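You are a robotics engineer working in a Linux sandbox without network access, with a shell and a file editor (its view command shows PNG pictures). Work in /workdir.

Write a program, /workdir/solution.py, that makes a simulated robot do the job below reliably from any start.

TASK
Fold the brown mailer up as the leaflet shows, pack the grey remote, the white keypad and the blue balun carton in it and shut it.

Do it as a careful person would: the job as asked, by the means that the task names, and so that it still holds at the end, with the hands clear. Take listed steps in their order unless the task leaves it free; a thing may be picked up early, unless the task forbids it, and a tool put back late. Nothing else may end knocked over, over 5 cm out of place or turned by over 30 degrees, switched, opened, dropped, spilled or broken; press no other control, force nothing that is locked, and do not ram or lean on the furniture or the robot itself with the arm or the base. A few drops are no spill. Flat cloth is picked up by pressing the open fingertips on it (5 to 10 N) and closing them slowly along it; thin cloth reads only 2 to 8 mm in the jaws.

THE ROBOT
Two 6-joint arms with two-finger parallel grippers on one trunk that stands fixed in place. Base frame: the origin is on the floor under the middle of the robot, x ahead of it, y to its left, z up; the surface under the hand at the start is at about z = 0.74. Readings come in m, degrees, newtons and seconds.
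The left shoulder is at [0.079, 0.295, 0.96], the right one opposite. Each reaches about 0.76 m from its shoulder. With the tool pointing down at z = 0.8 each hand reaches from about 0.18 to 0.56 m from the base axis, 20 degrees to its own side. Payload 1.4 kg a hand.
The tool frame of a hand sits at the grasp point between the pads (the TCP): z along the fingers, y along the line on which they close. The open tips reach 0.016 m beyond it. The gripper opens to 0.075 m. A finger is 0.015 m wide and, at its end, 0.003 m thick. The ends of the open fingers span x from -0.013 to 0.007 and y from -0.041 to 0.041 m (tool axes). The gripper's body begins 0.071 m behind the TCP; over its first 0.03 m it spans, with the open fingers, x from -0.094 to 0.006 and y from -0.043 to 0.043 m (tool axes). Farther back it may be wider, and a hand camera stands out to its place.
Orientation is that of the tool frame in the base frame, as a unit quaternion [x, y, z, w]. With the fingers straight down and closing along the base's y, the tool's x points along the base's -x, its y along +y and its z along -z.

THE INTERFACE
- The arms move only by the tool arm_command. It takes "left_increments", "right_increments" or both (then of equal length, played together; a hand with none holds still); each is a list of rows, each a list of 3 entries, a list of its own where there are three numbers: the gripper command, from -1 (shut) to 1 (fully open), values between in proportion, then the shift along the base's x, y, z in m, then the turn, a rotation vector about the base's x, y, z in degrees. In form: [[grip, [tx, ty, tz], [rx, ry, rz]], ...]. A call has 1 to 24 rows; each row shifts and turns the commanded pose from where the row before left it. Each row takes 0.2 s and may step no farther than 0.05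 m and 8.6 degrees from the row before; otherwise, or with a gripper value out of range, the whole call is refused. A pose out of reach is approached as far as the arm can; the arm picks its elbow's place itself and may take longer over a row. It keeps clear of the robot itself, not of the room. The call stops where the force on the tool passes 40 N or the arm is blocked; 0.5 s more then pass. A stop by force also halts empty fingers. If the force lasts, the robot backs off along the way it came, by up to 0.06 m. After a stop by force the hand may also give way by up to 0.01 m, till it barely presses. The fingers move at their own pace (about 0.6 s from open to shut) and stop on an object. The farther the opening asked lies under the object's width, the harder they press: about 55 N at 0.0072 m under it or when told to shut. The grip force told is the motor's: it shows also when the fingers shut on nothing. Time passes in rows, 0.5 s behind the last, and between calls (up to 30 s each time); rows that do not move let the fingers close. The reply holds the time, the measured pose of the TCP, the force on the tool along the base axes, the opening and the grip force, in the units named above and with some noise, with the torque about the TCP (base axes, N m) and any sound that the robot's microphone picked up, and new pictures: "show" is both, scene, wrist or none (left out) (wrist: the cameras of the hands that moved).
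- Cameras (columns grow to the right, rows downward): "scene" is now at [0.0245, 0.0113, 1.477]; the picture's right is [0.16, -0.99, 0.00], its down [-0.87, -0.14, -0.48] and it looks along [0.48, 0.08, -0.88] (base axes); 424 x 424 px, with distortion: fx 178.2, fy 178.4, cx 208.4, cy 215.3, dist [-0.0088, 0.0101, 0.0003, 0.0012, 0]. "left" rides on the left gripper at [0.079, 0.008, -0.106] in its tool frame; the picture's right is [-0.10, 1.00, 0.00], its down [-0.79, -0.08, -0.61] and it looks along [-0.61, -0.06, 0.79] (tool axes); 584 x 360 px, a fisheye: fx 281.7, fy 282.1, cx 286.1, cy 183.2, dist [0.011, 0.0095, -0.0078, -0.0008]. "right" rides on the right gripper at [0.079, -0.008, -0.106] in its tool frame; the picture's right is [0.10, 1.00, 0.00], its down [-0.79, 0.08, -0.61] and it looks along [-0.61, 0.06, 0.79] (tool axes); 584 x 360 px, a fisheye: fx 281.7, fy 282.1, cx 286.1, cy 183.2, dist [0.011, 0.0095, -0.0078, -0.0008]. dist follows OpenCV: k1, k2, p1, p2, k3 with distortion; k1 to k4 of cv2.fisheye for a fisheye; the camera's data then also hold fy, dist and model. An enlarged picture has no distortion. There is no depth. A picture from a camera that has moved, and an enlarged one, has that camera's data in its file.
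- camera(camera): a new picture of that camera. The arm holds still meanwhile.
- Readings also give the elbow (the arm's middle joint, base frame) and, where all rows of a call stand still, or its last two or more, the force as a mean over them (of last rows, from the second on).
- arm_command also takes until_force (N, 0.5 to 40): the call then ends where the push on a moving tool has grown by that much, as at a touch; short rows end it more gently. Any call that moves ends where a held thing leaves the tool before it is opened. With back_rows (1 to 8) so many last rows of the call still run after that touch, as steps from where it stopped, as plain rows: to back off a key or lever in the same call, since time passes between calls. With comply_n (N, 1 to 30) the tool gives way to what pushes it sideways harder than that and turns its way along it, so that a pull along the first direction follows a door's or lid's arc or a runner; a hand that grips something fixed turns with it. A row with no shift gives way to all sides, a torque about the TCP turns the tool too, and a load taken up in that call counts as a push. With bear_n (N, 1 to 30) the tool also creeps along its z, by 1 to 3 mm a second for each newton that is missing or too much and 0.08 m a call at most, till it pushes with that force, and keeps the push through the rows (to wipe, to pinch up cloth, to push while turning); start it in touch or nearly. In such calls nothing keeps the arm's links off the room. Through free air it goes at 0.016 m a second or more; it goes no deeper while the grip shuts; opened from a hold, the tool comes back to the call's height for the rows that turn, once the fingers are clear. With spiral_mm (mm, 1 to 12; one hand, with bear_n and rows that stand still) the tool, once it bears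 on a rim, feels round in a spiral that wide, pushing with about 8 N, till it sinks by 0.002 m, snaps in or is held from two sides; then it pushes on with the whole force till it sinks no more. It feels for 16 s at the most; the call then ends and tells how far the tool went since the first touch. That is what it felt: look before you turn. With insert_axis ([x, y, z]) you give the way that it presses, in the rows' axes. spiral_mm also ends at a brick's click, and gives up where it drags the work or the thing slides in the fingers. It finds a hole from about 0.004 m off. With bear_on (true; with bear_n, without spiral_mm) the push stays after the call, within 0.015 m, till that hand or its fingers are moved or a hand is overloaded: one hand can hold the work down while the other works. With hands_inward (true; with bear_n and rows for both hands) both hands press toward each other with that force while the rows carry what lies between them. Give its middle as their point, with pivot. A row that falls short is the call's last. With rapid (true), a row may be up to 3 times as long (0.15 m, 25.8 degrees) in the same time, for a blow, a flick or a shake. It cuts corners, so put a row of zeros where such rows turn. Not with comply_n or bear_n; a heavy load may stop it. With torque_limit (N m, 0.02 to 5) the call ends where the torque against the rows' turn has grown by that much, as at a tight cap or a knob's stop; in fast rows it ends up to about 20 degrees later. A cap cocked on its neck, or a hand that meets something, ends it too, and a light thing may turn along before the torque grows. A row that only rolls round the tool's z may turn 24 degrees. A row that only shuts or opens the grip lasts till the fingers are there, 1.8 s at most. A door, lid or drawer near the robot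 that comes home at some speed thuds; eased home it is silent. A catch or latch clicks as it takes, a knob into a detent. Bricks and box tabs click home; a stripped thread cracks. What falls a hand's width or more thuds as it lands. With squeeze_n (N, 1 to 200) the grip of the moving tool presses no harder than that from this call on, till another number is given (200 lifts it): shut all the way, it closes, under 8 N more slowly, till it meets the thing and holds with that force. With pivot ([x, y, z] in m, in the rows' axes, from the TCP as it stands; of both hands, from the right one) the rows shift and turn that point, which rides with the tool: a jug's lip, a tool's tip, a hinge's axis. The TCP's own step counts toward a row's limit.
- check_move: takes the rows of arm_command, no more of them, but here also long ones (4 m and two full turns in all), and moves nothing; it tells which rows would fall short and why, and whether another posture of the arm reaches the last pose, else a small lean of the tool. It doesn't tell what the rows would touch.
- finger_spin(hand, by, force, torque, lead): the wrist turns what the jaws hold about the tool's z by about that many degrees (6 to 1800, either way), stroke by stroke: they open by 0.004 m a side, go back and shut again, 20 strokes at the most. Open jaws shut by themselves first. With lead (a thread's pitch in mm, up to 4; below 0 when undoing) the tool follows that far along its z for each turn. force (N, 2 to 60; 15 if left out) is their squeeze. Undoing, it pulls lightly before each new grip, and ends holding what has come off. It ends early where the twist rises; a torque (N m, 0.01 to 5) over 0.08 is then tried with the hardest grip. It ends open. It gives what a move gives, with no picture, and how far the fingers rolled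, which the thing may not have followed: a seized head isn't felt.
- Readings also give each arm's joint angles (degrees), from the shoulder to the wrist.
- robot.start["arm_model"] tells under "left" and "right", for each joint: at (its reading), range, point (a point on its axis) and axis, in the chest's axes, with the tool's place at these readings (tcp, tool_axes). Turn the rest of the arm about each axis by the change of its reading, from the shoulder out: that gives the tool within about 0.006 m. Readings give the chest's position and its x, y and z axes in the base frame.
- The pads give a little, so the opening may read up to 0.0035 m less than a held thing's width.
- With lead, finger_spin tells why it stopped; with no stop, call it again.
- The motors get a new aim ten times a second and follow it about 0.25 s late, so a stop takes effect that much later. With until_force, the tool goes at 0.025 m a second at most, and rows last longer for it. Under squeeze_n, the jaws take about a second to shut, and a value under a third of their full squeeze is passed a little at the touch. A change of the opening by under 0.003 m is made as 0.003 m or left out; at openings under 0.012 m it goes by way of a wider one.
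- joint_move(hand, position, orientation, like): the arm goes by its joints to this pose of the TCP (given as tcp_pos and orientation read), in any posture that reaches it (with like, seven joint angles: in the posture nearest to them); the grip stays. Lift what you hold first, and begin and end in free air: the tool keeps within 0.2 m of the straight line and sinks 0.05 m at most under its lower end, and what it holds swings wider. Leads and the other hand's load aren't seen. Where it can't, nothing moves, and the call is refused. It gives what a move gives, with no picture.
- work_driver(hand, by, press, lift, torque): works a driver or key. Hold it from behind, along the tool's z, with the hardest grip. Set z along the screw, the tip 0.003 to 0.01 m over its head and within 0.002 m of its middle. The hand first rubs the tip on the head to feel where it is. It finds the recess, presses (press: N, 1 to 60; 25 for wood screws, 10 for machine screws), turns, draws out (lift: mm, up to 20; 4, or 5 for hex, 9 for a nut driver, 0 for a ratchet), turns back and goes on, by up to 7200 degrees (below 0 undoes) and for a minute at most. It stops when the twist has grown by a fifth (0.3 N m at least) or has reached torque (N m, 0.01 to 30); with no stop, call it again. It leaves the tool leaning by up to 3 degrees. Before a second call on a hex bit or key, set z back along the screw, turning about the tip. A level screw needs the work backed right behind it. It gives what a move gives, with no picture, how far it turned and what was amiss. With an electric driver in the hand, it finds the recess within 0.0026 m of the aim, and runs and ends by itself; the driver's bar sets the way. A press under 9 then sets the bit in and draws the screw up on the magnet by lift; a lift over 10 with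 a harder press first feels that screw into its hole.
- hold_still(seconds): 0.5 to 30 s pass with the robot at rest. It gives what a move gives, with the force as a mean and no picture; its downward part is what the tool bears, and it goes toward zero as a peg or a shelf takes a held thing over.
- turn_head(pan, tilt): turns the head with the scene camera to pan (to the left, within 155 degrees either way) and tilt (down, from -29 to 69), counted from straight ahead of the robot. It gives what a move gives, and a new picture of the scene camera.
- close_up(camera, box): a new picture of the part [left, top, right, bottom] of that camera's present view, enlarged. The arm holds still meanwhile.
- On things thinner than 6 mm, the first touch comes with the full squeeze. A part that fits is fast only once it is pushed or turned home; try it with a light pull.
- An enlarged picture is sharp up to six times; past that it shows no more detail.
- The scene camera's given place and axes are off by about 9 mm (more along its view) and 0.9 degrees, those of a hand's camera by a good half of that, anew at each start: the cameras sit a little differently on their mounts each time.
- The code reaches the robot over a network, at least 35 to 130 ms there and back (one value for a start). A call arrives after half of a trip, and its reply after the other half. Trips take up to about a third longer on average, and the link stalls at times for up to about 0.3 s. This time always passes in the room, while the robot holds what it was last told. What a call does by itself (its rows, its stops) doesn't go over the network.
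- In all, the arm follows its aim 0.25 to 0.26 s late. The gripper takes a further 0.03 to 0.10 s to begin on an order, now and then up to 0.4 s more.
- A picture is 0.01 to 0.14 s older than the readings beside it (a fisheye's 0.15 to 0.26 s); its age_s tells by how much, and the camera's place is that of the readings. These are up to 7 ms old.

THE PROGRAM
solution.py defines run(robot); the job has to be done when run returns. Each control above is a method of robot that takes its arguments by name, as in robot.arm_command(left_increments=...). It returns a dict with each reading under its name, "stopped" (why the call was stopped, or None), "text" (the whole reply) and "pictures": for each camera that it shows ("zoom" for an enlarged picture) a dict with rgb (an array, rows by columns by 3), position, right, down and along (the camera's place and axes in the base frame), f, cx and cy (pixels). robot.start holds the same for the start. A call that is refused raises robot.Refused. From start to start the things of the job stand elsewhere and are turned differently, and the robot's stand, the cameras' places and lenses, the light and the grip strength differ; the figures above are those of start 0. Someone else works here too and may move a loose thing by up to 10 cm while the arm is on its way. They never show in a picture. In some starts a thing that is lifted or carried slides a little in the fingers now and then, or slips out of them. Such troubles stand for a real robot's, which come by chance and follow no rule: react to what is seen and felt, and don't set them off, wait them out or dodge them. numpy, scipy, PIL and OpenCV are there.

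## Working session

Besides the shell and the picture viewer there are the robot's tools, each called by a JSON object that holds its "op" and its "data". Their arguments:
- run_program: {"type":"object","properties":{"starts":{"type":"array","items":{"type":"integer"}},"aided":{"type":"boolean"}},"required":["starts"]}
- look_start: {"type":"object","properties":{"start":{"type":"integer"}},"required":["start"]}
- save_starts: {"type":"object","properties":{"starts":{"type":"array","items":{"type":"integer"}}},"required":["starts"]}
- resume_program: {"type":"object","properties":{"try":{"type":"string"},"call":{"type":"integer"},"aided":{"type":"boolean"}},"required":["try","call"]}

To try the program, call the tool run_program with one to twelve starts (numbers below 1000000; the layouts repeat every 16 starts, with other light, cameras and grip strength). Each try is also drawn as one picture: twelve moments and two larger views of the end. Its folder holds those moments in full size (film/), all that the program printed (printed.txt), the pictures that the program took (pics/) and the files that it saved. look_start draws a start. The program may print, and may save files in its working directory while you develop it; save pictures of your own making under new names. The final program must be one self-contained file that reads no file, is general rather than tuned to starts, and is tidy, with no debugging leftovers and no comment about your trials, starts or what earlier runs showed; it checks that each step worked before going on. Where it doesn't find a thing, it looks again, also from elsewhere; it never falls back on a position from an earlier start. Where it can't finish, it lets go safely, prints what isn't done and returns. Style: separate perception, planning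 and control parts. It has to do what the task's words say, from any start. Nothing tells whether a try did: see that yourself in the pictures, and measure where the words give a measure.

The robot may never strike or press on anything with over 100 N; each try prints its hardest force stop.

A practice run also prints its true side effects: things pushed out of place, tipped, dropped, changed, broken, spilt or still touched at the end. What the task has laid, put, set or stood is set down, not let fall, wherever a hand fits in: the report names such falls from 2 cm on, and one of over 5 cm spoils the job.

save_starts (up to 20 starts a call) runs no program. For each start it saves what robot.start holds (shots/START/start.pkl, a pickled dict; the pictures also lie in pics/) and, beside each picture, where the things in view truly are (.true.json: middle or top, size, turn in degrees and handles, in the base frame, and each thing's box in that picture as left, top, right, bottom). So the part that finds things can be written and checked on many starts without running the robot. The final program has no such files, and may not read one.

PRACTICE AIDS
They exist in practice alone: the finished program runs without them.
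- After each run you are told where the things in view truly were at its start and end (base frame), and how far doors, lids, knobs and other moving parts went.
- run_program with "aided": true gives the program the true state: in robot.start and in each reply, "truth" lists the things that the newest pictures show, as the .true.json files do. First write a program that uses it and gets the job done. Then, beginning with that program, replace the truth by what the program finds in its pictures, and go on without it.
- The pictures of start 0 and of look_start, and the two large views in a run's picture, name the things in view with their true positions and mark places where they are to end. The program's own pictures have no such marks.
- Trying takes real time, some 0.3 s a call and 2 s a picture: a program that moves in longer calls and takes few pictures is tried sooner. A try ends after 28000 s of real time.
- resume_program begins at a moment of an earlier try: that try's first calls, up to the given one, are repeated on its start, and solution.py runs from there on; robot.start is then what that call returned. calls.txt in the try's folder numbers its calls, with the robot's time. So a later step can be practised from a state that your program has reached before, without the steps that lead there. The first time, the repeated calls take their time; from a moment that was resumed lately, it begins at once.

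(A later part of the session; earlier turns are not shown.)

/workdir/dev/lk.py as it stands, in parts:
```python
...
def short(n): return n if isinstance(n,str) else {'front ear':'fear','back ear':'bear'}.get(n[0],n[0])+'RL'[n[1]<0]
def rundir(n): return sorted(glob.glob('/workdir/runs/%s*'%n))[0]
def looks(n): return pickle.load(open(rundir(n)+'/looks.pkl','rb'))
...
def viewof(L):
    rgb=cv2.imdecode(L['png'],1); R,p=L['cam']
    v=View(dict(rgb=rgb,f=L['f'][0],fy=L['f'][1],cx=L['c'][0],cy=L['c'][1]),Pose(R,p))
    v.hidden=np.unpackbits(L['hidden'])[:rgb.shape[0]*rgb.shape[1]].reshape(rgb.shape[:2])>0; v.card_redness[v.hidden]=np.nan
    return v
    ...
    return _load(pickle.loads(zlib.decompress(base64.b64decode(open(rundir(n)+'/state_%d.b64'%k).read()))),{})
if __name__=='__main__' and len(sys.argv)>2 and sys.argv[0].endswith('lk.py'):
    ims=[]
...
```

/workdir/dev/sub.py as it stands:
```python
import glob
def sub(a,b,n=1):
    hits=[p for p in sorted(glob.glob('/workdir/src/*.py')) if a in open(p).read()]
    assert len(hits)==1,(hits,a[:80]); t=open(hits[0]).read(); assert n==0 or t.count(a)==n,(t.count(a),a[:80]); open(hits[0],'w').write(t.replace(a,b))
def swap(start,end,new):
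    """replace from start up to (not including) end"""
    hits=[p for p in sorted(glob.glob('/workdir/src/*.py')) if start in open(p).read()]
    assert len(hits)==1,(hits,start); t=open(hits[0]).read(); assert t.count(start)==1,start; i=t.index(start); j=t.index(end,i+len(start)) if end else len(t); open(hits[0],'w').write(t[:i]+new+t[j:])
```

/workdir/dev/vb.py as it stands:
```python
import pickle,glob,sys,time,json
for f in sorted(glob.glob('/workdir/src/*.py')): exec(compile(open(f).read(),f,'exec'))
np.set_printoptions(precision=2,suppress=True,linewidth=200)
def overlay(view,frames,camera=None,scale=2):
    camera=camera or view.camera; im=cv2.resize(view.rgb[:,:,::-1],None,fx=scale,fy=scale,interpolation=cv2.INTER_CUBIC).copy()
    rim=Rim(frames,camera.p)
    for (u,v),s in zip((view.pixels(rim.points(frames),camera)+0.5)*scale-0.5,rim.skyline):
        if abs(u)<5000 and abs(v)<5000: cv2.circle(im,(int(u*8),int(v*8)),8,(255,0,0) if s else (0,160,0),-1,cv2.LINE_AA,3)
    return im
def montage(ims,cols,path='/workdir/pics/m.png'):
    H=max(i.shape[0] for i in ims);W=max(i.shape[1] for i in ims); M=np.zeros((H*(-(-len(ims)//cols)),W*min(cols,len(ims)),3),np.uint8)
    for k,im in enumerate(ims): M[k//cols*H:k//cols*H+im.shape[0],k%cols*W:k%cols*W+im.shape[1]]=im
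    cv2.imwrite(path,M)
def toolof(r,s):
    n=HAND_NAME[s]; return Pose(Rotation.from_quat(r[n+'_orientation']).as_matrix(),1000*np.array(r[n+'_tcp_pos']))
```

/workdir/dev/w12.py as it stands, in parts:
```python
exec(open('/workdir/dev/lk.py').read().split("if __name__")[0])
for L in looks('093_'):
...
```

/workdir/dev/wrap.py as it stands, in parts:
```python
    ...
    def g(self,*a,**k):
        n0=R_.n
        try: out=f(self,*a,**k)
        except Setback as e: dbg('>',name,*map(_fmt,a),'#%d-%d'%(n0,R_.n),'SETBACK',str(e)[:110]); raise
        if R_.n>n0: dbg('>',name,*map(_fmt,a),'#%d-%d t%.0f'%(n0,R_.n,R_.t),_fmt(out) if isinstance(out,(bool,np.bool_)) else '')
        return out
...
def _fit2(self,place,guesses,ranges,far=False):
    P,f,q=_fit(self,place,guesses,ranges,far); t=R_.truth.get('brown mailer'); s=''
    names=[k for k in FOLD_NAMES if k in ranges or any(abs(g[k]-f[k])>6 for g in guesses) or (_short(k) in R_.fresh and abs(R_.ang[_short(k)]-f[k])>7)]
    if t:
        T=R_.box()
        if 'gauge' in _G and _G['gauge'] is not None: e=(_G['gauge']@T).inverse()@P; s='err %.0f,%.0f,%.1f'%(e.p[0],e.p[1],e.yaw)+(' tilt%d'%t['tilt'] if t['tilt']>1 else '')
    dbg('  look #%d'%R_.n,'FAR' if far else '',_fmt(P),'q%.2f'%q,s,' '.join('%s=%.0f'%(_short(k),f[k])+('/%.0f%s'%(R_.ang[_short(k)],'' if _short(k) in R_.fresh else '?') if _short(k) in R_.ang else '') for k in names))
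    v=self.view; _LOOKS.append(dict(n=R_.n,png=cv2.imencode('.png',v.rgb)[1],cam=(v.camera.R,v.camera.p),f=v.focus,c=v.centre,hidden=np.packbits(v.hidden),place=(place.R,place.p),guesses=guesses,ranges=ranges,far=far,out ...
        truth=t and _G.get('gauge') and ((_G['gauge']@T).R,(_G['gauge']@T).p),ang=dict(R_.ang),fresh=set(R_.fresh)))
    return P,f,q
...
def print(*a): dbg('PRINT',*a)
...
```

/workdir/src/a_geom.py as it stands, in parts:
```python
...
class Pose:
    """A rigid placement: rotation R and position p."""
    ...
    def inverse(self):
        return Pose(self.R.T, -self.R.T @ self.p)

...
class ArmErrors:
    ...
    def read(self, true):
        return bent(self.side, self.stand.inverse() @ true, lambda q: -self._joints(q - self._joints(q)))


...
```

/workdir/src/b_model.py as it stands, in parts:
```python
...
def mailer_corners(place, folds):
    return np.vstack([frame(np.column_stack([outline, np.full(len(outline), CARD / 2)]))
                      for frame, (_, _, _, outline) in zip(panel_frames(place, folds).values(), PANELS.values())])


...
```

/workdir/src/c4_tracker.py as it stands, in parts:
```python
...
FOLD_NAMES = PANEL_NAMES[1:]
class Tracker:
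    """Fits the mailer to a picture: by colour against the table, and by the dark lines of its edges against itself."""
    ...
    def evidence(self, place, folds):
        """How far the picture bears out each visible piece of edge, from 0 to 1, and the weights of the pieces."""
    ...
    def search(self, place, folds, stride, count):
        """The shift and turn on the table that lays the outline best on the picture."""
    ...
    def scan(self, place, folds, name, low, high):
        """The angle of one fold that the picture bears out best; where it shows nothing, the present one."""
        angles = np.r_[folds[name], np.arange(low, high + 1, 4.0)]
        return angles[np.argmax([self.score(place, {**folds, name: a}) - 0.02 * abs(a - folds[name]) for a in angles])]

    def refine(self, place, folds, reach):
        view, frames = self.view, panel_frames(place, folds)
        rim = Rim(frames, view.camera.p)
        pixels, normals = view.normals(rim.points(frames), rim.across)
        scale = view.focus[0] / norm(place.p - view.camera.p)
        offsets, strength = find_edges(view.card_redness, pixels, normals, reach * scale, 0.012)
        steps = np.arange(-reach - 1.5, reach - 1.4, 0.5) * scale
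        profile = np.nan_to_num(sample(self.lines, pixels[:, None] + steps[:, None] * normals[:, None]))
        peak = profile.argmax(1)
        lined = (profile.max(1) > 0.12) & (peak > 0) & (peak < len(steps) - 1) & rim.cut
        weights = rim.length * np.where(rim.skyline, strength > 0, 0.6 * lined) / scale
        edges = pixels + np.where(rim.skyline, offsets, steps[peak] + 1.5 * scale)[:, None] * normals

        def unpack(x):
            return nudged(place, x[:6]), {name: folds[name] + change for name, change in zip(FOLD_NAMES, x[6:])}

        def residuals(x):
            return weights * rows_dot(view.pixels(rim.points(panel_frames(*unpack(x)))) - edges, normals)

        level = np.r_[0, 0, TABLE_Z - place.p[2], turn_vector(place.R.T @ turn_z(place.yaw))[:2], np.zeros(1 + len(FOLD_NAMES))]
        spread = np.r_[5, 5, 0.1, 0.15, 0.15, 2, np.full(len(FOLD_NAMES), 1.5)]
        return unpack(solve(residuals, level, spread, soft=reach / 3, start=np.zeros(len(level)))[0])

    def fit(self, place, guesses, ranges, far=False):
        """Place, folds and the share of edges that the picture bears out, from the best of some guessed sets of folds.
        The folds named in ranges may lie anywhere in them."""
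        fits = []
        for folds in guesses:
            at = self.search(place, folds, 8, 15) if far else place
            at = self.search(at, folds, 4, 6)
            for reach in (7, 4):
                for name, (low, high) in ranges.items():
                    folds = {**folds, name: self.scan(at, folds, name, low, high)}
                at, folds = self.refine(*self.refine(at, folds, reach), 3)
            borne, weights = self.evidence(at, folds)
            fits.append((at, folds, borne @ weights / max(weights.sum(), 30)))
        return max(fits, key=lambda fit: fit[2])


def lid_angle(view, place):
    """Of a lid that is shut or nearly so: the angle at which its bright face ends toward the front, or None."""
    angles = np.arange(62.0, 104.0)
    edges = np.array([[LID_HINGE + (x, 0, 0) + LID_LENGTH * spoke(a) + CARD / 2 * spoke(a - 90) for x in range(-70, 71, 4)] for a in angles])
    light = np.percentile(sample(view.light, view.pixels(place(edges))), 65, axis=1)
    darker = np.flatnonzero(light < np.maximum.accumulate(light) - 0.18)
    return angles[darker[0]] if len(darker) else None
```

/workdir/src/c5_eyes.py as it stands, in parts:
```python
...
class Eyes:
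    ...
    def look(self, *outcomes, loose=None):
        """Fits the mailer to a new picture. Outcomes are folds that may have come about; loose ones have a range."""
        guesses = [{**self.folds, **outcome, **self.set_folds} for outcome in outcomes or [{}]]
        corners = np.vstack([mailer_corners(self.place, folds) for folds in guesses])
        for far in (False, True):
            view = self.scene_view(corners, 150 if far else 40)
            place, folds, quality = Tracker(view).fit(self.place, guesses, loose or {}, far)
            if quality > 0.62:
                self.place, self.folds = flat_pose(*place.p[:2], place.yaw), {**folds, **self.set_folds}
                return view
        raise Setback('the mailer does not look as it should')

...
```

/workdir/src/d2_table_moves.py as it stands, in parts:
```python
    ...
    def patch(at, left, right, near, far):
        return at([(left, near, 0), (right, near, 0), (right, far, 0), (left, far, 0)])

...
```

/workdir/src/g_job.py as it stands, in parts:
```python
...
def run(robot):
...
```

```bash
cd /workdir; cat > dev/rp.py <<'EOF'
"""replay of the looks of runs with the present tracker"""
exec(open('/workdir/dev/lk.py').read().split("if __name__")[0])
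def replay(run,verbose=True,patch=None):
    Ls=looks(run); belief=dict.fromkeys(FOLD_NAMES,0.0); old=dict(belief); rows=[]
    for L in Ls:
        ranges=dict(L['ranges']); guesses=[{**belief,**{k:v for k,v in g.items() if abs(v-old[k])>1e-6}} for g in L['guesses']]
        if patch: guesses,ranges=patch(L,guesses,ranges)
        t0=time.time(); P,f,q=Tracker(viewof(L)).fit(Pose(*L['place']),guesses,ranges,L['far']); dt=time.time()-t0
        if L['out'][3]>0.62: old=dict(L['out'][2])
        if q>0.62: belief=dict(f)
        e=Pose(*L['truth']).inverse()@P if L['truth'] else Pose(); eo=Pose(*L['truth']).inverse()@Pose(*L['out'][:2]) if L['truth'] else Pose()
        errs={short(k):(f[k],L['ang'][short(k)],L['out'][2][k]) for k in FOLD_NAMES if short(k) in L['fresh']}
        rows.append((run,L['n'],q,L['out'][3],e,eo,errs,ranges,dt))
        bad=' '.join('%s=%.0f/%.0f'%(k,a,b) for k,(a,b,c) in errs.items() if abs(a-b)>5)
        if verbose and (bad or max(abs(e.p[:2]))>3 or q<0.8 or abs(e.yaw)>1.5): print(run[-3:],L['n'],'q%.2f (%.2f)'%(q,L['out'][3]),'err %.0f,%.0f,%.1f'%(e.p[0],e.p[1],e.yaw),bad,[short(k) for k in ranges])
    return rows
def summary(rows):
    print('n',len(rows),'place rms new %.2f old %.2f'%tuple(np.sqrt(np.mean([r[k].p[:2]@r[k].p[:2] for r in rows])) for k in (4,5)),'qmin %.2f'%min(r[2] for r in rows),'t %.2f'%np.mean([r[8] for r in rows]))
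    for k in sorted({k for r in rows for k in r[6]}):
        a=np.array([r[6][k] for r in rows if k in r[6]]); print(k,len(a),'%.1f/%.1f'%(np.sqrt(np.mean((a[:,0]-a[:,1])**2)),np.sqrt(np.mean((a[:,2]-a[:,1])**2))),end='; ')
    print()
if __name__=='__main__' and sys.argv[0].endswith('rp.py'):
    rows=[]
    for d in sorted(glob.glob('/workdir/runs/%s*'%sys.argv[1])): rows+=replay(d.split('/')[-1],len(sys.argv)>2)
    summary(rows)
EOF
python3 - <<'EOF'
exec(open('/workdir/dev/sub.py').read())
swap("    def refine(self, place, folds, reach):", "        view, frames", "    def refine(self, place, folds, loose, reach):\n")
sub("{name: folds[name] + change for name, change in zip(FOLD_NAMES, x[6:])}", "{**folds, **{name: folds[name] + change for name, change in zip(loose, x[6:])}}")
sub("np.zeros(1 + len(FOLD_NAMES))]", "np.zeros(1 + len(loose))]")
sub("np.full(len(FOLD_NAMES), 1.5)]", "np.full(len(loose), 2.0)]")
swap("    def fit(self, place, guesses, ranges, far=False):", "def lid_angle", '''    def fit(self, place, guesses, ranges, far=False):
        """Place, folds and the share of edges that the picture bears out, from the best of some guessed sets of folds.
        The folds named in ranges may lie anywhere in them. A fold can pass for a shift, so either is tried first."""
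        def scanned(at, folds):
            for name, (low, high) in ranges.items():
                folds = {**folds, name: self.scan(at, folds, name, low, high)}
            return folds

        fits = []
        for folds in guesses + [scanned(place, guesses[0])] * bool(ranges and not far):
            at = self.search(place, folds, 8, 15) if far else place
            at = self.search(at, folds, 4, 6)
            for reach in (7, 4):
                at, folds = self.refine(at, scanned(at, folds), ranges, reach)
                at, folds = self.refine(at, folds, ranges, 3)
            borne, weights = self.evidence(at, folds)
            fits.append((at, folds, borne @ weights / max(weights.sum(), 30)))
        return max(fits, key=lambda fit: fit[2])


''')
EOF
time python3 dev/rp.py 094 v
```

```text
t64 4 q0.77 (0.90) err 0,0,0.0  []
t64 47 q0.71 (0.90) err 0,0,0.0  []
t64 359 q0.79 (0.89) err -1,0,-0.4 front=5/21 ['back']
t64 374 q0.63 (0.92) err -1,-1,0.2 back=1/9 []
t64 405 q0.86 (0.86) err -1,-0,-0.5 back=42/37 lid=-7/-0 ['back', 'lid', 'front']
t64 406 q0.86 (0.87) err -1,-0,-0.5 back=42/37 lid=-7/-0 []
t64 415 q0.86 (0.86) err -1,-0,-0.5 back=46/37 lid=-11/-0 ['back', 'lid', 'front']
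t64 416 q0.86 (0.87) err -1,-0,-0.5 back=46/37 lid=-11/-0 []
t64 425 q0.86 (0.86) err -1,-0,-0.5 back=46/37 lid=-11/-0 ['back', 'lid', 'front']
t64 426 q0.86 (0.87) err -1,-0,-0.5 back=46/37 lid=-11/-0 []
t64 435 q0.86 (0.86) err -1,-0,-0.5 back=45/37 lid=-10/-0 ['back', 'lid', 'front']
t65 4 q0.80 (0.94) err 0,0,0.0  []
t65 171 q0.79 (0.83) err -1,-0,-0.1 front=5/21 ['back']
t65 215 q0.96 (0.98) err -1,-0,0.9 wingL=0/6 ['back', 'lid', 'front']
t65 224 q0.71 (0.98) err -1,1,0.3 wingL=0/6 []
t65 243 q0.97 (0.98) err 1,-1,-0.0 fearR=98/93 ['fearR', 'back']
t65 247 q0.92 (0.97) err -1,-2,-0.0 fearR=98/93 wingL=0/6 ['front']
t65 257 q0.84 (0.97) err -1,-4,-0.7 fearR=98/93 []
t65 265 q0.94 (0.96) err -1,-1,0.7 fearR=98/93 ['bearL', 'back']
t65 273 q0.94 (0.96) err -0,-1,0.4 fearR=98/93 ['fearL', 'back']
t65 281 q0.92 (0.96) err -1,-1,0.5 fearR=98/93 ['back']
t65 292 q0.78 (0.94) err 0,-1,0.8 fearR=98/92 ['outerL']
t65 327 q0.45 (0.52) err 0,-22,-0.0 back=82/88 fearR=98/92 []
t65 328 q0.47 (0.96) err -0,-22,-0.3 back=82/88 fearR=98/92 []
t65 332 q0.65 (0.98) err 0,-1,0.5 fearR=98/92 wingL=0/6 innerL=0/89 ['front']
t65 341 q0.64 (0.99) err -0,-0,0.1 back=82/88 fearR=98/92 wingL=0/6 innerL=0/90 []
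t65 355 q0.62 (0.96) err 1,0,-0.8 back=82/88 fearR=98/92 wingL=0/6 innerL=0/90 ['outerR']
t65 383 q0.55 (0.99) err 1,0,0.1 back=82/89 fearR=98/90 innerR=93/88 innerL=0/90 []
t65 389 q0.86 (1.00) err 0,-1,0.2 innerR=0/88 wingL=0/6 []
t65 416 q0.94 (1.00) err 0,-1,0.7 innerR=0/88 wingL=0/6 []
t65 438 q0.94 (1.00) err -0,-1,0.7 innerR=0/88 wingL=0/6 []
t65 461 q0.95 (1.00) err 0,-1,0.7 innerR=0/88 wingL=0/6 []
t65 489 q0.96 (1.00) err 0,-1,0.9 innerR=0/88 ['tuck', 'lid']
t65 497 q1.00 (1.00) err -1,-1,1.1 innerR=0/88 []
t65 506 q0.99 (0.65) err -1,0,0.0 innerR=0/88 ['wingL', 'lid']
t65 515 q0.98 (0.74) err -1,1,0.2 innerR=0/88 ['wingL', 'lid']
t65 519 q0.97 (0.99) err -0,-2,0.4 innerR=0/88 ['front']
t65 527 q0.92 (0.97) err 0,-3,0.4 innerR=0/88 []
t65 536 q0.91 (0.96) err 1,-0,0.4 innerR=0/88 ['wingR', 'lid']
t65 540 q0.96 (0.99) err 0,-1,0.5 innerR=0/88 []
t65 553 q0.96 (1.00) err 1,1,-0.0 innerR=0/89 ['lid']
t65 577 q1.00 (1.00) err 1,-3,0.4 innerR=0/89 []
t66 47 q0.80 (0.83) err 0,0,0.0  []
t66 305 q0.80 (0.80) err 0,0,-0.3  []
t66 341 q0.76 (0.76) err 0,0,-0.6 front=5/23 ['back']
t66 386 q0.92 (0.93) err -0,-0,0.2 lid=-7/0 wingL=0/6 ['back', 'lid', 'front']
t66 394 q0.89 (0.89) err -0,-0,0.1 lid=-7/0 wingL=0/6 []
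t66 406 q0.90 (0.90) err -0,-1,-0.2 lid=-6/1 wingL=0/6 ['back', 'lid', 'front']
t66 413 q0.87 (0.87) err -1,-1,-0.2 lid=-6/1 wingL=0/6 []
t66 423 q0.94 (0.97) err -0,0,-0.1 wingL=0/6 ['back', 'lid', 'front']
t66 432 q0.64 (0.97) err -4,15,-4.3 wingL=0/6 []
t66 443 q0.95 (0.98) err -0,-0,-0.5 wingL=0/6 ['bearR', 'back']
t66 453 q0.97 (0.98) err -0,-1,0.2 wingL=0/6 ['fearR', 'back']
t66 457 q0.95 (0.98) err -0,-1,0.1 wingL=0/6 ['front']
t66 505 q0.78 (0.93) err 1,0,-0.5  ['outerL']
t66 531 q0.62 (0.77) err 0,-20,-0.8 back=82/88 []
t66 535 q0.60 (0.81) err -0,-20,-1.0 wingL=0/6 innerL=0/92 ['front']
t66 543 q0.92 (0.87) err 0,-2,0.5 wingL=0/6 innerL=0/92 ['back']
t66 550 q0.10 (0.17) err 3,-46,-0.3 wingL=0/6 innerL=0/92 []
t66 551 q0.34 (0.35) err 4,1,0.1 wingL=0/6 innerL=0/92 []
t66 555 q0.91 (0.99) err -1,-1,0.1 wingL=0/6 innerL=0/92 ['outerR']
t66 564 q0.95 (0.95) err -1,-1,-0.3 wingL=0/6 innerL=0/92 []
t66 577 q0.96 (0.92) err -1,-3,-0.9 wingL=0/6 innerL=0/92 ['outerR']
t66 612 q0.86 (0.99) err 1,-4,0.1 fearR=95/90 innerR=93/88 innerL=0/93 []
t66 618 q0.91 (0.99) err 1,0,-0.3 innerR=93/88 []
t66 658 q0.92 (0.98) err 1,0,0.1 wingL=0/6 []
t66 682 q0.92 (0.99) err 1,0,0.1 wingL=0/6 []
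t66 703 q0.93 (0.98) err 1,0,0.1 wingL=0/6 []
t66 712 q0.59 (1.00) err 0,-7,0.9 innerL=0/93 []
t66 731 q0.95 (1.00) err 0,-1,-0.4 innerL=0/93 ['tuck', 'lid']
t66 739 q0.92 (1.00) err 0,-0,-0.1 innerL=0/93 []
t67 113 q0.79 (0.80) err -1,-1,0.9  []
t67 334 q0.77 (0.79) err -1,-0,0.6 front=5/23 ['back']
t67 407 q0.96 (0.98) err -1,-1,0.1 wingL=0/6 ['back', 'lid', 'front']
t67 418 q0.65 (0.98) err 0,0,0.4 wingL=0/6 []
t67 429 q0.96 (0.98) err 1,-0,0.4 wingL=0/6 ['bearR', 'back']
t67 439 q0.96 (0.97) err 1,-0,0.8 fearR=97/91 wingL=0/6 ['fearR', 'back']
t67 443 q0.95 (0.97) err 0,0,0.8 fearR=97/91 wingL=0/6 ['front']
t67 453 q0.96 (0.98) err 0,-0,0.1 fearR=97/91 []
t67 461 q0.96 (0.98) err -0,-1,-0.0 fearR=97/91 ['bearL', 'back']
t67 469 q0.95 (0.97) err -0,-1,0.9 fearR=97/91 fearL=97/92 ['fearL', 'back']
t67 480 q0.92 (0.95) err 0,-1,-0.1 fearR=97/91 fearL=97/92 ['back']
t67 494 q0.88 (0.91) err -0,-0,0.8 fearR=97/91 fearL=97/92 wingL=0/6 ['outerL']
t67 503 q0.71 (0.96) err 1,5,2.2 fearR=97/91 fearL=97/92 []
t67 514 q0.68 (0.95) err -0,-1,0.0 fearR=97/91 fearL=97/92 ['outerL']
t67 552 q0.47 (0.68) err -1,-22,-0.2 back=81/88 fearR=97/91 fearL=97/90 []
t67 553 q0.41 (0.91) err -1,-23,-0.3 back=81/88 fearR=97/91 fearL=97/90 topL=1/91 innerL=1/89 ['outerL', 'topL', 'innerL']
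t67 598 q0.45 (0.98) err -1,-25,-0.4 back=81/88 fearR=97/90 fearL=97/90 []
t67 646 q0.46 (0.97) err 0,-26,-0.1 back=81/88 fearR=97/90 fearL=97/90 []
t67 693 q0.46 (0.97) err -1,-27,-0.2 back=81/88 fearR=97/90 fearL=97/90 []
t68 4 q0.65 (0.81) err 0,0,0.0  []
t68 47 q0.65 (0.81) err 0,0,0.0  []
t68 263 q0.78 (0.80) err -1,1,0.2 front=5/22 ['back']
t68 317 q0.74 (0.97) err -2,0,-0.2 wingL=0/5 []
t68 338 q0.95 (0.96) err -1,0,0.1 fearR=96/90 ['fearR', 'back']
t68 342 q0.94 (0.97) err -1,-0,0.0 fearR=96/90 wingL=0/5 ['front']
t68 349 q0.93 (0.97) err -1,-1,-0.4 fearR=96/90 []
t68 359 q0.95 (0.97) err -1,1,0.6 fearR=96/90 ['bearL', 'back']
t68 367 q0.94 (0.96) err -2,1,0.2 fearR=96/90 ['fearL', 'back']
t68 377 q0.92 (0.94) err -1,-0,0.3 fearR=96/90 ['back']
t68 390 q0.70 (0.89) err -2,1,0.5 fearR=96/90 wingL=0/6 ['outerL']
t68 399 q0.63 (0.95) err -2,0,-0.1 back=80/74 fearR=96/90 []
t68 413 q0.60 (0.96) err -3,0,0.8 back=80/73 fearR=96/89 ['outerL']
t68 452 q0.51 (0.77) err 1,1,-0.3 fearR=96/89 fearL=95/90 wingL=0/5 topL=20/36 innerL=30/72 []
t68 453 q0.52 (0.88) err -1,3,-0.9 fearR=96/89 fearL=95/90 wingL=0/5 outerL=80/52 topL=-0/36 innerL=-0/72 ['outerL', 'topL', 'innerL']
t68 463 q0.37 (0.97) err 4,19,3.5 back=80/73 fearR=96/89 fearL=95/90 outerL=-0/51 innerL=0/72 []
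t68 503 q0.55 (0.76) err -1,2,-0.8 fearR=96/89 fearL=95/87 wingL=0/5 outerL=90/52 topL=87/37 innerL=93/73 []
t68 504 q0.57 (0.88) err -1,2,-0.8 fearR=96/89 fearL=95/87 wingL=0/5 outerL=80/52 topL=1/37 innerL=0/73 ['outerL', 'topL', 'innerL']
t68 513 q0.35 (0.96) err -4,20,-1.5 back=80/74 fearR=96/89 fearL=95/87 outerL=-0/51 innerL=0/73 []
t68 554 q0.44 (0.46) err -2,-31,0.1 back=80/88 fearR=96/89 fearL=95/90 []
t68 555 q0.46 (0.41) err -2,-30,-0.3 back=80/88 fearR=96/89 fearL=95/90 []
t68 559 q0.66 (0.72) err -1,1,-0.3 fearR=96/89 fearL=95/90 wingL=0/5 []
t68 568 q0.63 (0.97) err 0,1,0.4 back=80/88 fearR=96/89 wingL=0/5 []
t68 581 q0.61 (0.96) err 0,2,-1.0 back=80/88 fearR=96/89 wingL=0/5 ['outerR']
t68 607 q0.53 (0.98) err -1,1,0.0 back=80/89 fearR=96/90 innerR=93/87 []
t68 613 q0.93 (0.99) err -1,0,0.1 wingL=0/5 []
t68 642 q0.93 (0.98) err -1,0,0.2 wingL=0/5 []
t68 667 q0.93 (0.98) err -1,0,0.2 wingL=0/5 []
t68 690 q0.94 (0.98) err -1,0,0.2 wingL=0/5 []
t68 716 q0.96 (0.99) err -1,0,0.3 innerR=0/87 ['tuck', 'lid']
t68 724 q0.99 (0.99) err -1,1,0.7 innerR=0/87 []
t68 733 q0.99 (0.98) err -1,1,0.7 innerR=0/88 ['wingL', 'lid']
t68 737 q0.96 (0.99) err -1,1,0.6 innerR=0/88 ['front']
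t68 745 q0.94 (0.99) err -0,1,0.7 innerR=0/88 []
t68 754 q0.94 (0.99) err 0,1,0.3 innerR=0/88 ['wingR', 'lid']
t68 758 q0.96 (1.00) err -1,1,0.4 innerR=0/88 []
t68 768 q0.97 (1.00) err -1,2,-0.0 innerR=0/88 ['lid']
t68 787 q1.00 (0.99) err -1,-1,0.5 innerR=0/88 []
t70 289 q0.76 (0.78) err -0,1,-0.8 front=5/21 ['back']
t70 335 q0.95 (0.98) err -1,1,-0.1 wingL=0/6 ['back', 'lid', 'front']
t70 346 q0.64 (0.97) err -1,0,-0.4 wingL=0/6 []
t70 367 q0.94 (0.97) err -1,0,-0.1 fearR=100/92 ['fearR', 'back']
t70 371 q0.92 (0.96) err -1,-0,-0.1 fearR=100/92 wingL=0/6 ['front']
t70 380 q0.87 (0.97) err -3,-3,-1.7 fearR=100/92 []
t70 388 q0.93 (0.97) err -1,0,-0.7 fearR=100/92 ['bearL', 'back']
t70 396 q0.93 (0.97) err -1,-1,-0.0 fearR=100/92 fearL=97/92 ['fearL', 'back']
t70 406 q0.91 (0.94) err -1,-0,-0.8 fearR=100/92 fearL=97/92 ['back']
t70 419 q0.77 (0.93) err -0,5,1.3 fearR=100/92 fearL=97/92 ['outerL']
t70 445 q0.46 (0.59) err -2,-22,-1.1 back=82/88 fearR=100/92 fearL=97/90 []
t70 446 q0.49 (0.51) err -2,-22,-1.2 back=82/88 fearR=100/92 fearL=97/90 []
t70 450 q0.66 (0.83) err -1,-1,-0.3 fearR=100/92 fearL=97/90 wingL=0/6 []
t70 459 q0.61 (0.98) err -1,-1,0.0 back=82/88 fearR=100/92 wingL=0/6 []
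t70 473 q0.59 (0.95) err -1,1,-1.0 back=82/88 fearR=100/92 fearL=97/90 wingL=0/6 ['outerR']
t70 501 q0.43 (0.98) err -1,-29,0.6 back=82/89 fearR=100/90 innerR=93/88 fearL=97/90 []
t70 507 q0.91 (0.99) err -1,-0,-0.0 fearL=97/90 wingL=0/6 []
t70 535 q0.93 (0.99) err -2,1,-0.0 fearL=97/90 wingL=0/6 []
t70 560 q0.92 (0.99) err -2,1,-0.0 wingL=0/6 []
t70 583 q0.93 (0.99) err -2,1,-0.1 fearL=97/90 wingL=0/6 []
t70 592 q0.78 (0.99) err -1,1,-1.0 fearL=97/90 []
t70 611 q0.95 (0.99) err -1,-0,0.1 innerR=0/88 fearL=97/90 ['tuck', 'lid']
t70 617 q0.98 (0.98) err -2,-0,0.5 innerR=0/88 fearL=97/90 []
t70 628 q0.98 (0.92) err -2,-0,-0.3 innerR=0/88 ['wingL', 'lid']
t70 637 q0.98 (0.98) err -1,-0,-0.6 innerR=0/88 ['wingL', 'lid']
t70 641 q0.96 (0.99) err -1,0,-0.5 innerR=0/88 ['front']
t70 649 q0.92 (0.96) err -1,-0,-0.3 innerR=0/88 []
t70 660 q0.95 (0.99) err -1,0,0.3 innerR=0/89 topL=87/82 ['wingR', 'lid']
t70 664 q0.96 (0.99) err -1,-0,0.2 innerR=0/89 topL=87/82 []
t70 676 q0.97 (0.99) err -1,2,-0.2 innerR=0/89 topL=87/82 ['lid']
t70 701 q1.00 (0.99) err -1,-2,-0.7 innerR=0/89 topL=87/82 []
n 273 place rms new 6.66 old 4.41 qmin 0.10 t 0.95
back 161 3.5/3.7; bearL 156 0.8/2.5; bearR 173 0.9/2.1; fearL 221 2.7/3.6; fearR 213 3.7/5.8; front 185 3.1/3.4; innerL 205 27.7/10.2; innerR 147 41.8/3.2; lid 147 2.5/4.1; outerL 217 6.2/3.4; outerR 201 0.3/1.8; topL 213 8.1/8.9; topR 179 2.5/3.9; tuck 33 0.0/2.1; wingL 130 4.2/4.0; wingR 106 0.6/2.0; 
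real	4m19.582s
user	4m17.784s
sys	0m1.848s
```

```bash
cd /workdir; python3 - <<'EOF'
exec(open('/workdir/dev/sub.py').read())
sub("    def refine(self, place, folds, loose, reach):\n","    def refine(self, place, folds, reach):\n")
sub("{**folds, **{name: folds[name] + change for name, change in zip(loose, x[6:])}}","{name: folds[name] + change for name, change in zip(FOLD_NAMES, x[6:])}")
sub("np.zeros(1 + len(loose))]","np.zeros(1 + len(FOLD_NAMES))]")
sub("np.full(len(loose), 2.0)]","np.full(len(FOLD_NAMES), 1.5)]")
swap("    def fit(self, place, guesses, ranges, far=False):", "def lid_angle", '''    def fit(self, place, guesses, ranges, far=False):
        """Place, folds and the share of edges that the picture bears out, from the best of some guessed sets of folds.
        The folds named in ranges may lie anywhere in them. A fold can pass for a shift, so either is tried first."""
        def scanned(at, folds):
            for name, (low, high) in ranges.items():
                folds = {**folds, name: self.scan(at, folds, name, low, high)}
            return folds

        fits = []
        for guess in guesses + [scanned(place, guesses[0])] * bool(ranges and not far):
            at = self.search(place, guess, 8, 15) if far else place
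            at, folds = self.search(at, guess, 4, 6), guess
            for reach in (7, 4):
                at, folds = self.refine(*self.refine(at, scanned(at, folds), reach), 3)
            borne, weights = self.evidence(at, folds)
            fits.append((at, {**guess, **{name: folds[name] for name in ranges}}, borne @ weights / max(weights.sum(), 30)))
        return max(fits, key=lambda fit: fit[2])


''')
sub("""        corners = np.vstack([mailer_corners(self.place, folds) for folds in guesses])
""","""        corners = np.vstack([mailer_corners(self.place, folds) for folds in guesses])
        swaying = 'lid' if 'back' in self.set_folds else 'back'
        if self.folds['back'] > 8 and guesses[0]['lid'] < 45:
            loose = {swaying: (guesses[0][swaying] - 12, guesses[0][swaying] + 12), **(loose or {})}
""")
t=open('/workdir/dev/rp.py').read()
t=t.replace("""guesses=[{**belief,**{k:v for k,v in g.items() if abs(v-old[k])>1e-6}} for g in L['guesses']]""","""guesses=[dict(g) for g in L['guesses']]
        settled=guesses[0]['back']==90.0; sw='lid' if settled else 'back'
        for g in guesses:
            for k in g:
                if k not in ranges and abs(g[k])<15 and k not in('back',sw): g[k]=0.0
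            if not settled: g['lid']=0.0
        if not settled: ranges.pop('lid',None)
        if guesses[0]['back']>8 and guesses[0]['lid']<45: ranges={sw:(guesses[0][sw]-12,guesses[0][sw]+12),**ranges}""")
t=t.replace("if abs(a-b)>5)","if abs(a-b)>5 and k in map(short,ranges) and k[:4]!='fear')").replace("q<0.8 ","q<0.72 ")
open('/workdir/dev/rp.py','w').write(t)
EOF
(python3 dev/rp.py '094_start6[457]' v > /tmp/a.txt & python3 dev/rp.py '094_start[67][680]' v > /tmp/b.txt; wait; cat /tmp/a.txt /tmp/b.txt | cut -c1-330 | head -70)
```

```text
t65 515 q0.94 (0.74) err -0,4,0.2  ['lid', 'wingL']
t67 349 q0.94 (0.93) err -1,-1,0.5 front=67/82 ['back', 'front']
t67 359 q0.94 (0.93) err -1,-1,0.5 front=68/82 ['back', 'front']
t67 367 q0.93 (0.93) err -1,-1,0.5 front=68/82 ['back', 'front']
t67 553 q0.91 (0.91) err 0,-1,0.1 topL=5/91 innerL=9/89 ['back', 'outerL', 'topL', 'innerL']
n 110 place rms new 1.39 old 2.20 qmin 0.78 t 0.86
back 71 1.6/3.3; bearL 66 0.4/2.6; bearR 70 2.3/2.8; fearL 84 3.5/4.6; fearR 83 4.5/5.3; front 92 4.7/3.8; innerL 83 8.8/11.1; innerR 55 2.6/2.9; lid 66 1.6/4.4; outerL 83 0.4/4.9; outerR 81 0.3/2.3; topL 86 9.3/12.3; topR 69 2.0/3.4; tuck 15 0.0/1.3; wingL 48 3.7/4.5; wingR 39 0.7/2.2; 
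t66 550 q0.18 (0.17) err 1,-52,-0.2  ['back']
t66 551 q0.34 (0.35) err 91,-1,3.4 back=99/89 ['back']
t66 816 q0.95 (0.95) err 4,-1,-0.3  []
t68 453 q0.88 (0.88) err -1,0,-0.3 topL=78/36 innerL=27/72 ['back', 'outerL', 'topL', 'innerL']
t68 504 q0.96 (0.88) err -2,-0,-0.3 topL=74/37 innerL=33/73 ['back', 'outerL', 'topL', 'innerL']
t68 733 q0.99 (0.98) err -3,1,0.6  ['lid', 'wingL']
t70 446 q0.45 (0.51) err 40,-1,-0.8  ['back']
n 163 place rms new 8.93 old 5.42 qmin 0.18 t 0.89
back 90 1.6/4.0; bearL 90 0.8/2.5; bearR 103 0.8/1.4; fearL 137 2.1/2.9; fearR 130 5.7/6.1; front 93 4.0/2.9; innerL 122 11.1/9.6; innerR 92 3.0/3.3; lid 81 2.2/3.9; outerL 134 3.4/2.0; outerR 120 0.3/1.5; topL 127 8.1/5.7; topR 110 2.7/4.2; tuck 18 0.0/2.6; wingL 82 4.4/3.6; wingR 67 0.7/1.9; 
```

```bash
cd /workdir; python3 dev/lk.py 094_start66 550 551 094_start70 446 094_start67 349r 349 553r 2>&1 | tail -3; ls runs/094_start66 | head -5; sed -n '/#53[0-9]/,/#56[0-9]/p' runs/094_start66/log.txt | cut -c1-200 | head -24
```

```text
calls.txt
film
film.png
log.txt
looks.pkl
  look #531  (391,-13,-92) q0.77 err 1,-15,0.1 front=78/88 back=74/88 lid=19/4 fearR=102/92 fearL=98/90 outerL=89/90 topL=85/88 innerL=93/92
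-- back #531
  look #535  (393,-13,-92) q0.81 err -0,-13,-0.9 front=58/88? fearR=100/92
> pinch_wall -1 #535-539 SETBACK the jaws did not shut on the front wall alone
PRINT Setback, back: the jaws did not shut on the front wall alone
> withdraw #539-542 t864 
  look #543  (406,-13,-92) q0.87 err 0,-1,0.2 back=86/88? lid=9/5? fearR=102/92
-- outer #543
> pinch_wall -1 #543-548 t874 
> shift_mailer -1 (400,-10,-90) #548-549 t875 
  look #550  (382,-27,-92) q0.17 err 2,-56,0.4 tilt10 fearR=100/92
  look #551 FAR (444,-29,-95) q0.35 err 1,5,-2.6 tilt10 fearR=102/92
PRINT Setback, outer: the mailer does not look as it should
> withdraw #551-554 t882 
  look #555  (421,-22,-87) q0.99 err -1,-0,-0.3 outerR=1/0
> pinch_wall -1 #555-562 t893 
> shift_mailer -1 (400,-10,-90) #562-563 t894 
```

View /workdir/pics/m.png

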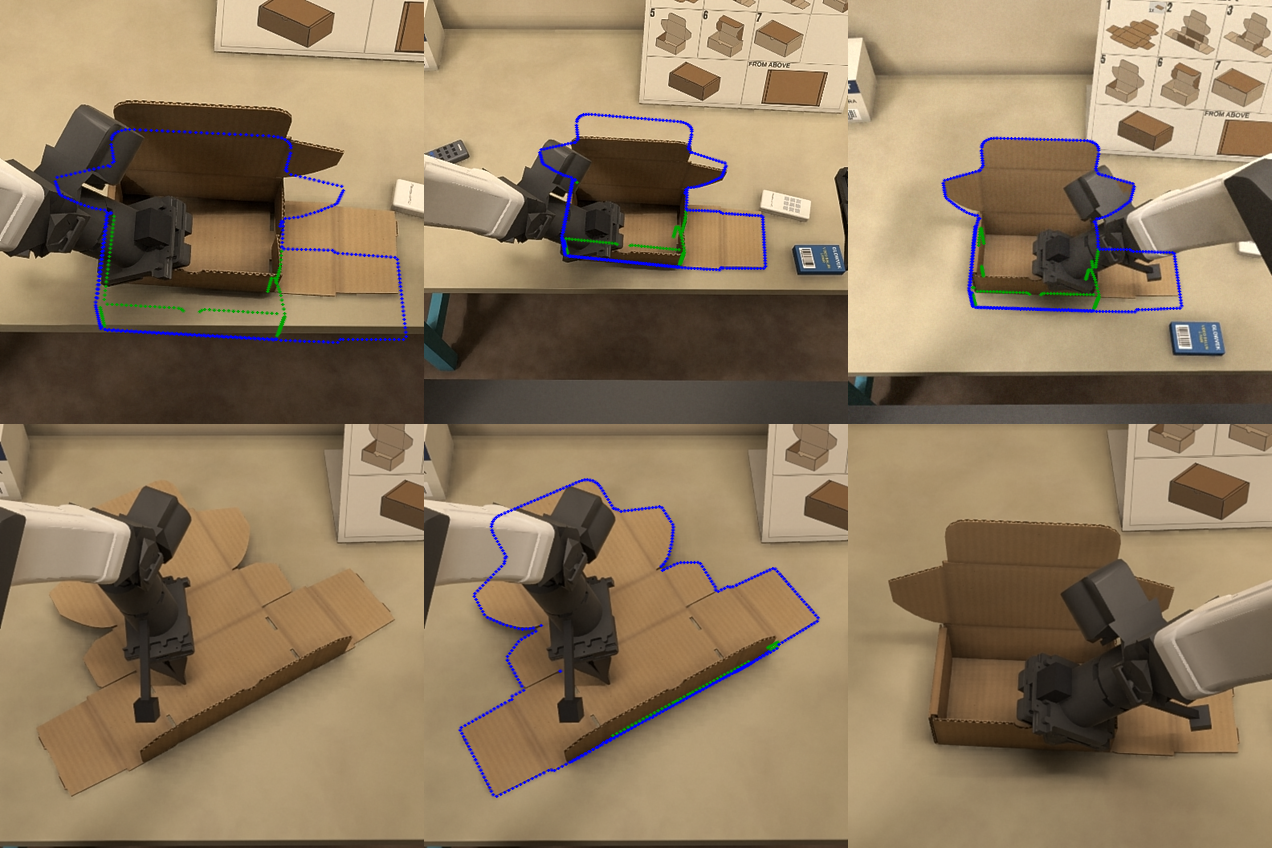

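```bash
cd /workdir; sed -n '/^-- outer/,$p' runs/094_start67/log.txt | cut -c1-190 | head -42; echo; sed -n '/^-- outer/,/^-- mailer/p' runs/094_start68/log.txt | cut -c1-190 | head -40
```

```text
-- outer #480
  STOP 488 stopped in row 7 (left hand): the force on the tool passed its limit at 40 N (the readings
> raise_side -1 #480-488 SETBACK stopped in row 7 (left hand): the force on the tool passed its limit at 40 N (the readings are from after the 
PRINT Setback, outer: stopped in row 7 (left hand): the force on the tool passed its limit at 40 N (the readings are from after the stop); the commanded pose is now the measured one
> withdraw #488-493 t851 
  look #494  (403,-21,-91) q0.91 err -0,-1,0.6 fearR=100/91 outerL=1/-0
> pinch_wall 1 #494-501 t862 
> shift_mailer 1 (400,-10,-90) #501-502 t863 
  look #503  (403,-12,-91) q0.96 err -0,-0,0.4 fearR=100/91 fearL=101/92
> raise_side -1 #503-512 t883 
  look #514  (401,-16,-92) q0.95 err 0,-1,-0.3 fearR=100/91 fearL=100/92 outerL=46/46
-- inner #514
  STOP 525 stopped in row 3 (left hand): the held thing left the tool; the commanded pose is now the 
  STOP 528 stopped in row 1 (left hand): the held thing left the tool; the commanded pose is now the 
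  STOP 531 stopped in row 1 (left hand): the held thing left the tool; the commanded pose is now the 
  NOTE 546 heard : click, click
> roll_side -1 #514-550 t940 True
  look #552  (409,-17,-92) q0.68 err -0,-2,0.6 back=82/88 fearR=100/91 fearL=103/90 outerL=50/90 topL=20/91 innerL=30/89
  look #553  (409,-17,-93) q0.91 err 0,-2,0.3 fearR=100/91 fearL=103/90 outerL=90/90 topL=5/91 innerL=9/89
> roll_side -1 #553-596 t1008 False
  look #598  (407,-17,-93) q0.98 err 0,-1,0.3 fearR=100/90 fearL=103/90 outerL=89/90 topL=85/88 innerL=93/92
> roll_side -1 #598-644 t1077 False
  look #646  (407,-17,-93) q0.97 err 1,-1,0.4 fearR=100/90 fearL=103/90 outerL=89/90 topL=85/89 innerL=93/90
> roll_side -1 #646-691 t1145 False
  look #693  (408,-17,-93) q0.97 err 0,-1,0.2 fearR=100/90 fearL=103/90 outerL=90/90 topL=85/89 innerL=93/91
UNFINISHED inner
> withdraw #693-696 t1153 

-- outer #377
  STOP 384 stopped in row 7 (left hand): the force on the tool passed its limit at 40 N (the readings
> raise_side -1 #377-384 SETBACK stopped in row 7 (left hand): the force on the tool passed its limit at 40 N (the readings are from after the 
PRINT Setback, outer: stopped in row 7 (left hand): the force on the tool passed its limit at 40 N (the readings are from after the stop); the commanded pose is now the measured one
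> withdraw #384-389 t684 
  look #390  (404,-16,-91) q0.89 err -1,0,0.6 fearR=100/90 outerL=-0/-0
> pinch_wall 1 #390-397 t695 
> shift_mailer 1 (400,-10,-90) #397-398 t696 
  look #399  (401,-8,-90) q0.95 err -2,0,-0.1 fearR=100/90
> raise_side -1 #399-411 t719 
  look #413  (403,-11,-91) q0.96 err -2,0,0.5 fearR=100/89 outerL=47/48
-- inner #413
  STOP 422 stopped in row 3 (left hand): the held thing left the tool; the commanded pose is now the 
  STOP 424 stopped in row 2 (left hand): the held thing left the tool; the commanded pose is now the 
  NOTE 425 left hand out of reach, approached as far as the arm can : row 1 (row 1: the arm would meet the other arm; short by 0.013 m and 6.0 degrees)
  STOP 436 stopped in row 3 (left hand): the held thing left the tool; the commanded pose is now the 
  STOP 446 stopped in row 7 (left hand): the force on the tool passed its limit at 40 N (the readings
> roll_side -1 #413-446 SETBACK stopped in row 7 (left hand): the force on the tool passed its limit at 40 N (the readings are from after the 
PRINT Setback, inner: stopped in row 7 (left hand): the force on the tool passed its limit at 40 N (the readings are from after the stop); the commanded pose is now the measured one
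> withdraw #446-451 t782 
  look #452  (422,-9,-91) q0.77 err -1,-1,-0.1 fearR=101/89 outerL=54/52 topL=19/36 innerL=27/72
  look #453  (423,-9,-91) q0.88 err -1,0,-0.3 fearR=102/89 outerL=51/52 topL=73/36 innerL=33/72
> pinch_wall 1 #453-461 t795 
> shift_mailer 1 (400,-10,-90) #461-462 t796 
  look #463  (408,-2,-90) q0.97 err -1,-0,-0.3 fearR=102/89 innerL=33/72
  STOP 474 stopped in row 3 (left hand): the held thing left the tool; the commanded pose is now the 
  STOP 487 stopped in row 3 (left hand): the held thing left the tool; the commanded pose is now the 
  STOP 488 stopped in row 1 (left hand): the held thing left the tool; the commanded pose is now the 
  STOP 497 stopped in row 6 (left hand): the force on the tool passed its limit at 42 N (the readings
> roll_side -1 #463-497 SETBACK stopped in row 6 (left hand): the force on the tool passed its limit at 42 N (the readings are from after the 
PRINT Setback, inner: stopped in row 6 (left hand): the force on the tool passed its limit at 42 N (the readings are from after the stop); the commanded pose is now the measured one
> withdraw #497-502 t855 
  look #503  (428,2,-90) q0.76 err -1,-1,-0.0 fearR=102/89 outerL=54/52 topL=19/37 innerL=27/73
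  look #504  (429,2,-90) q0.88 err -2,-0,-0.3 fearR=102/89 outerL=51/52 topL=76/37 innerL=32/73
> pinch_wall 1 #504-511 t868 
> shift_mailer 1 (400,-10,-90) #511-512 t869 
  look #513  (402,-9,-90) q0.96 err -2,0,-0.3 fearR=102/89 innerL=32/73
  STOP 524 stopped in row 3 (left hand): the held thing left the tool; the commanded pose is now the 
  STOP 526 stopped in row 2 (left hand): the held thing left the tool; the commanded pose is now the 
  NOTE 527 left hand out of reach, approached as far as the arm can : row 1 (row 1: the arm would meet the other arm; short by 0.013 m and 6.0 degrees)
```

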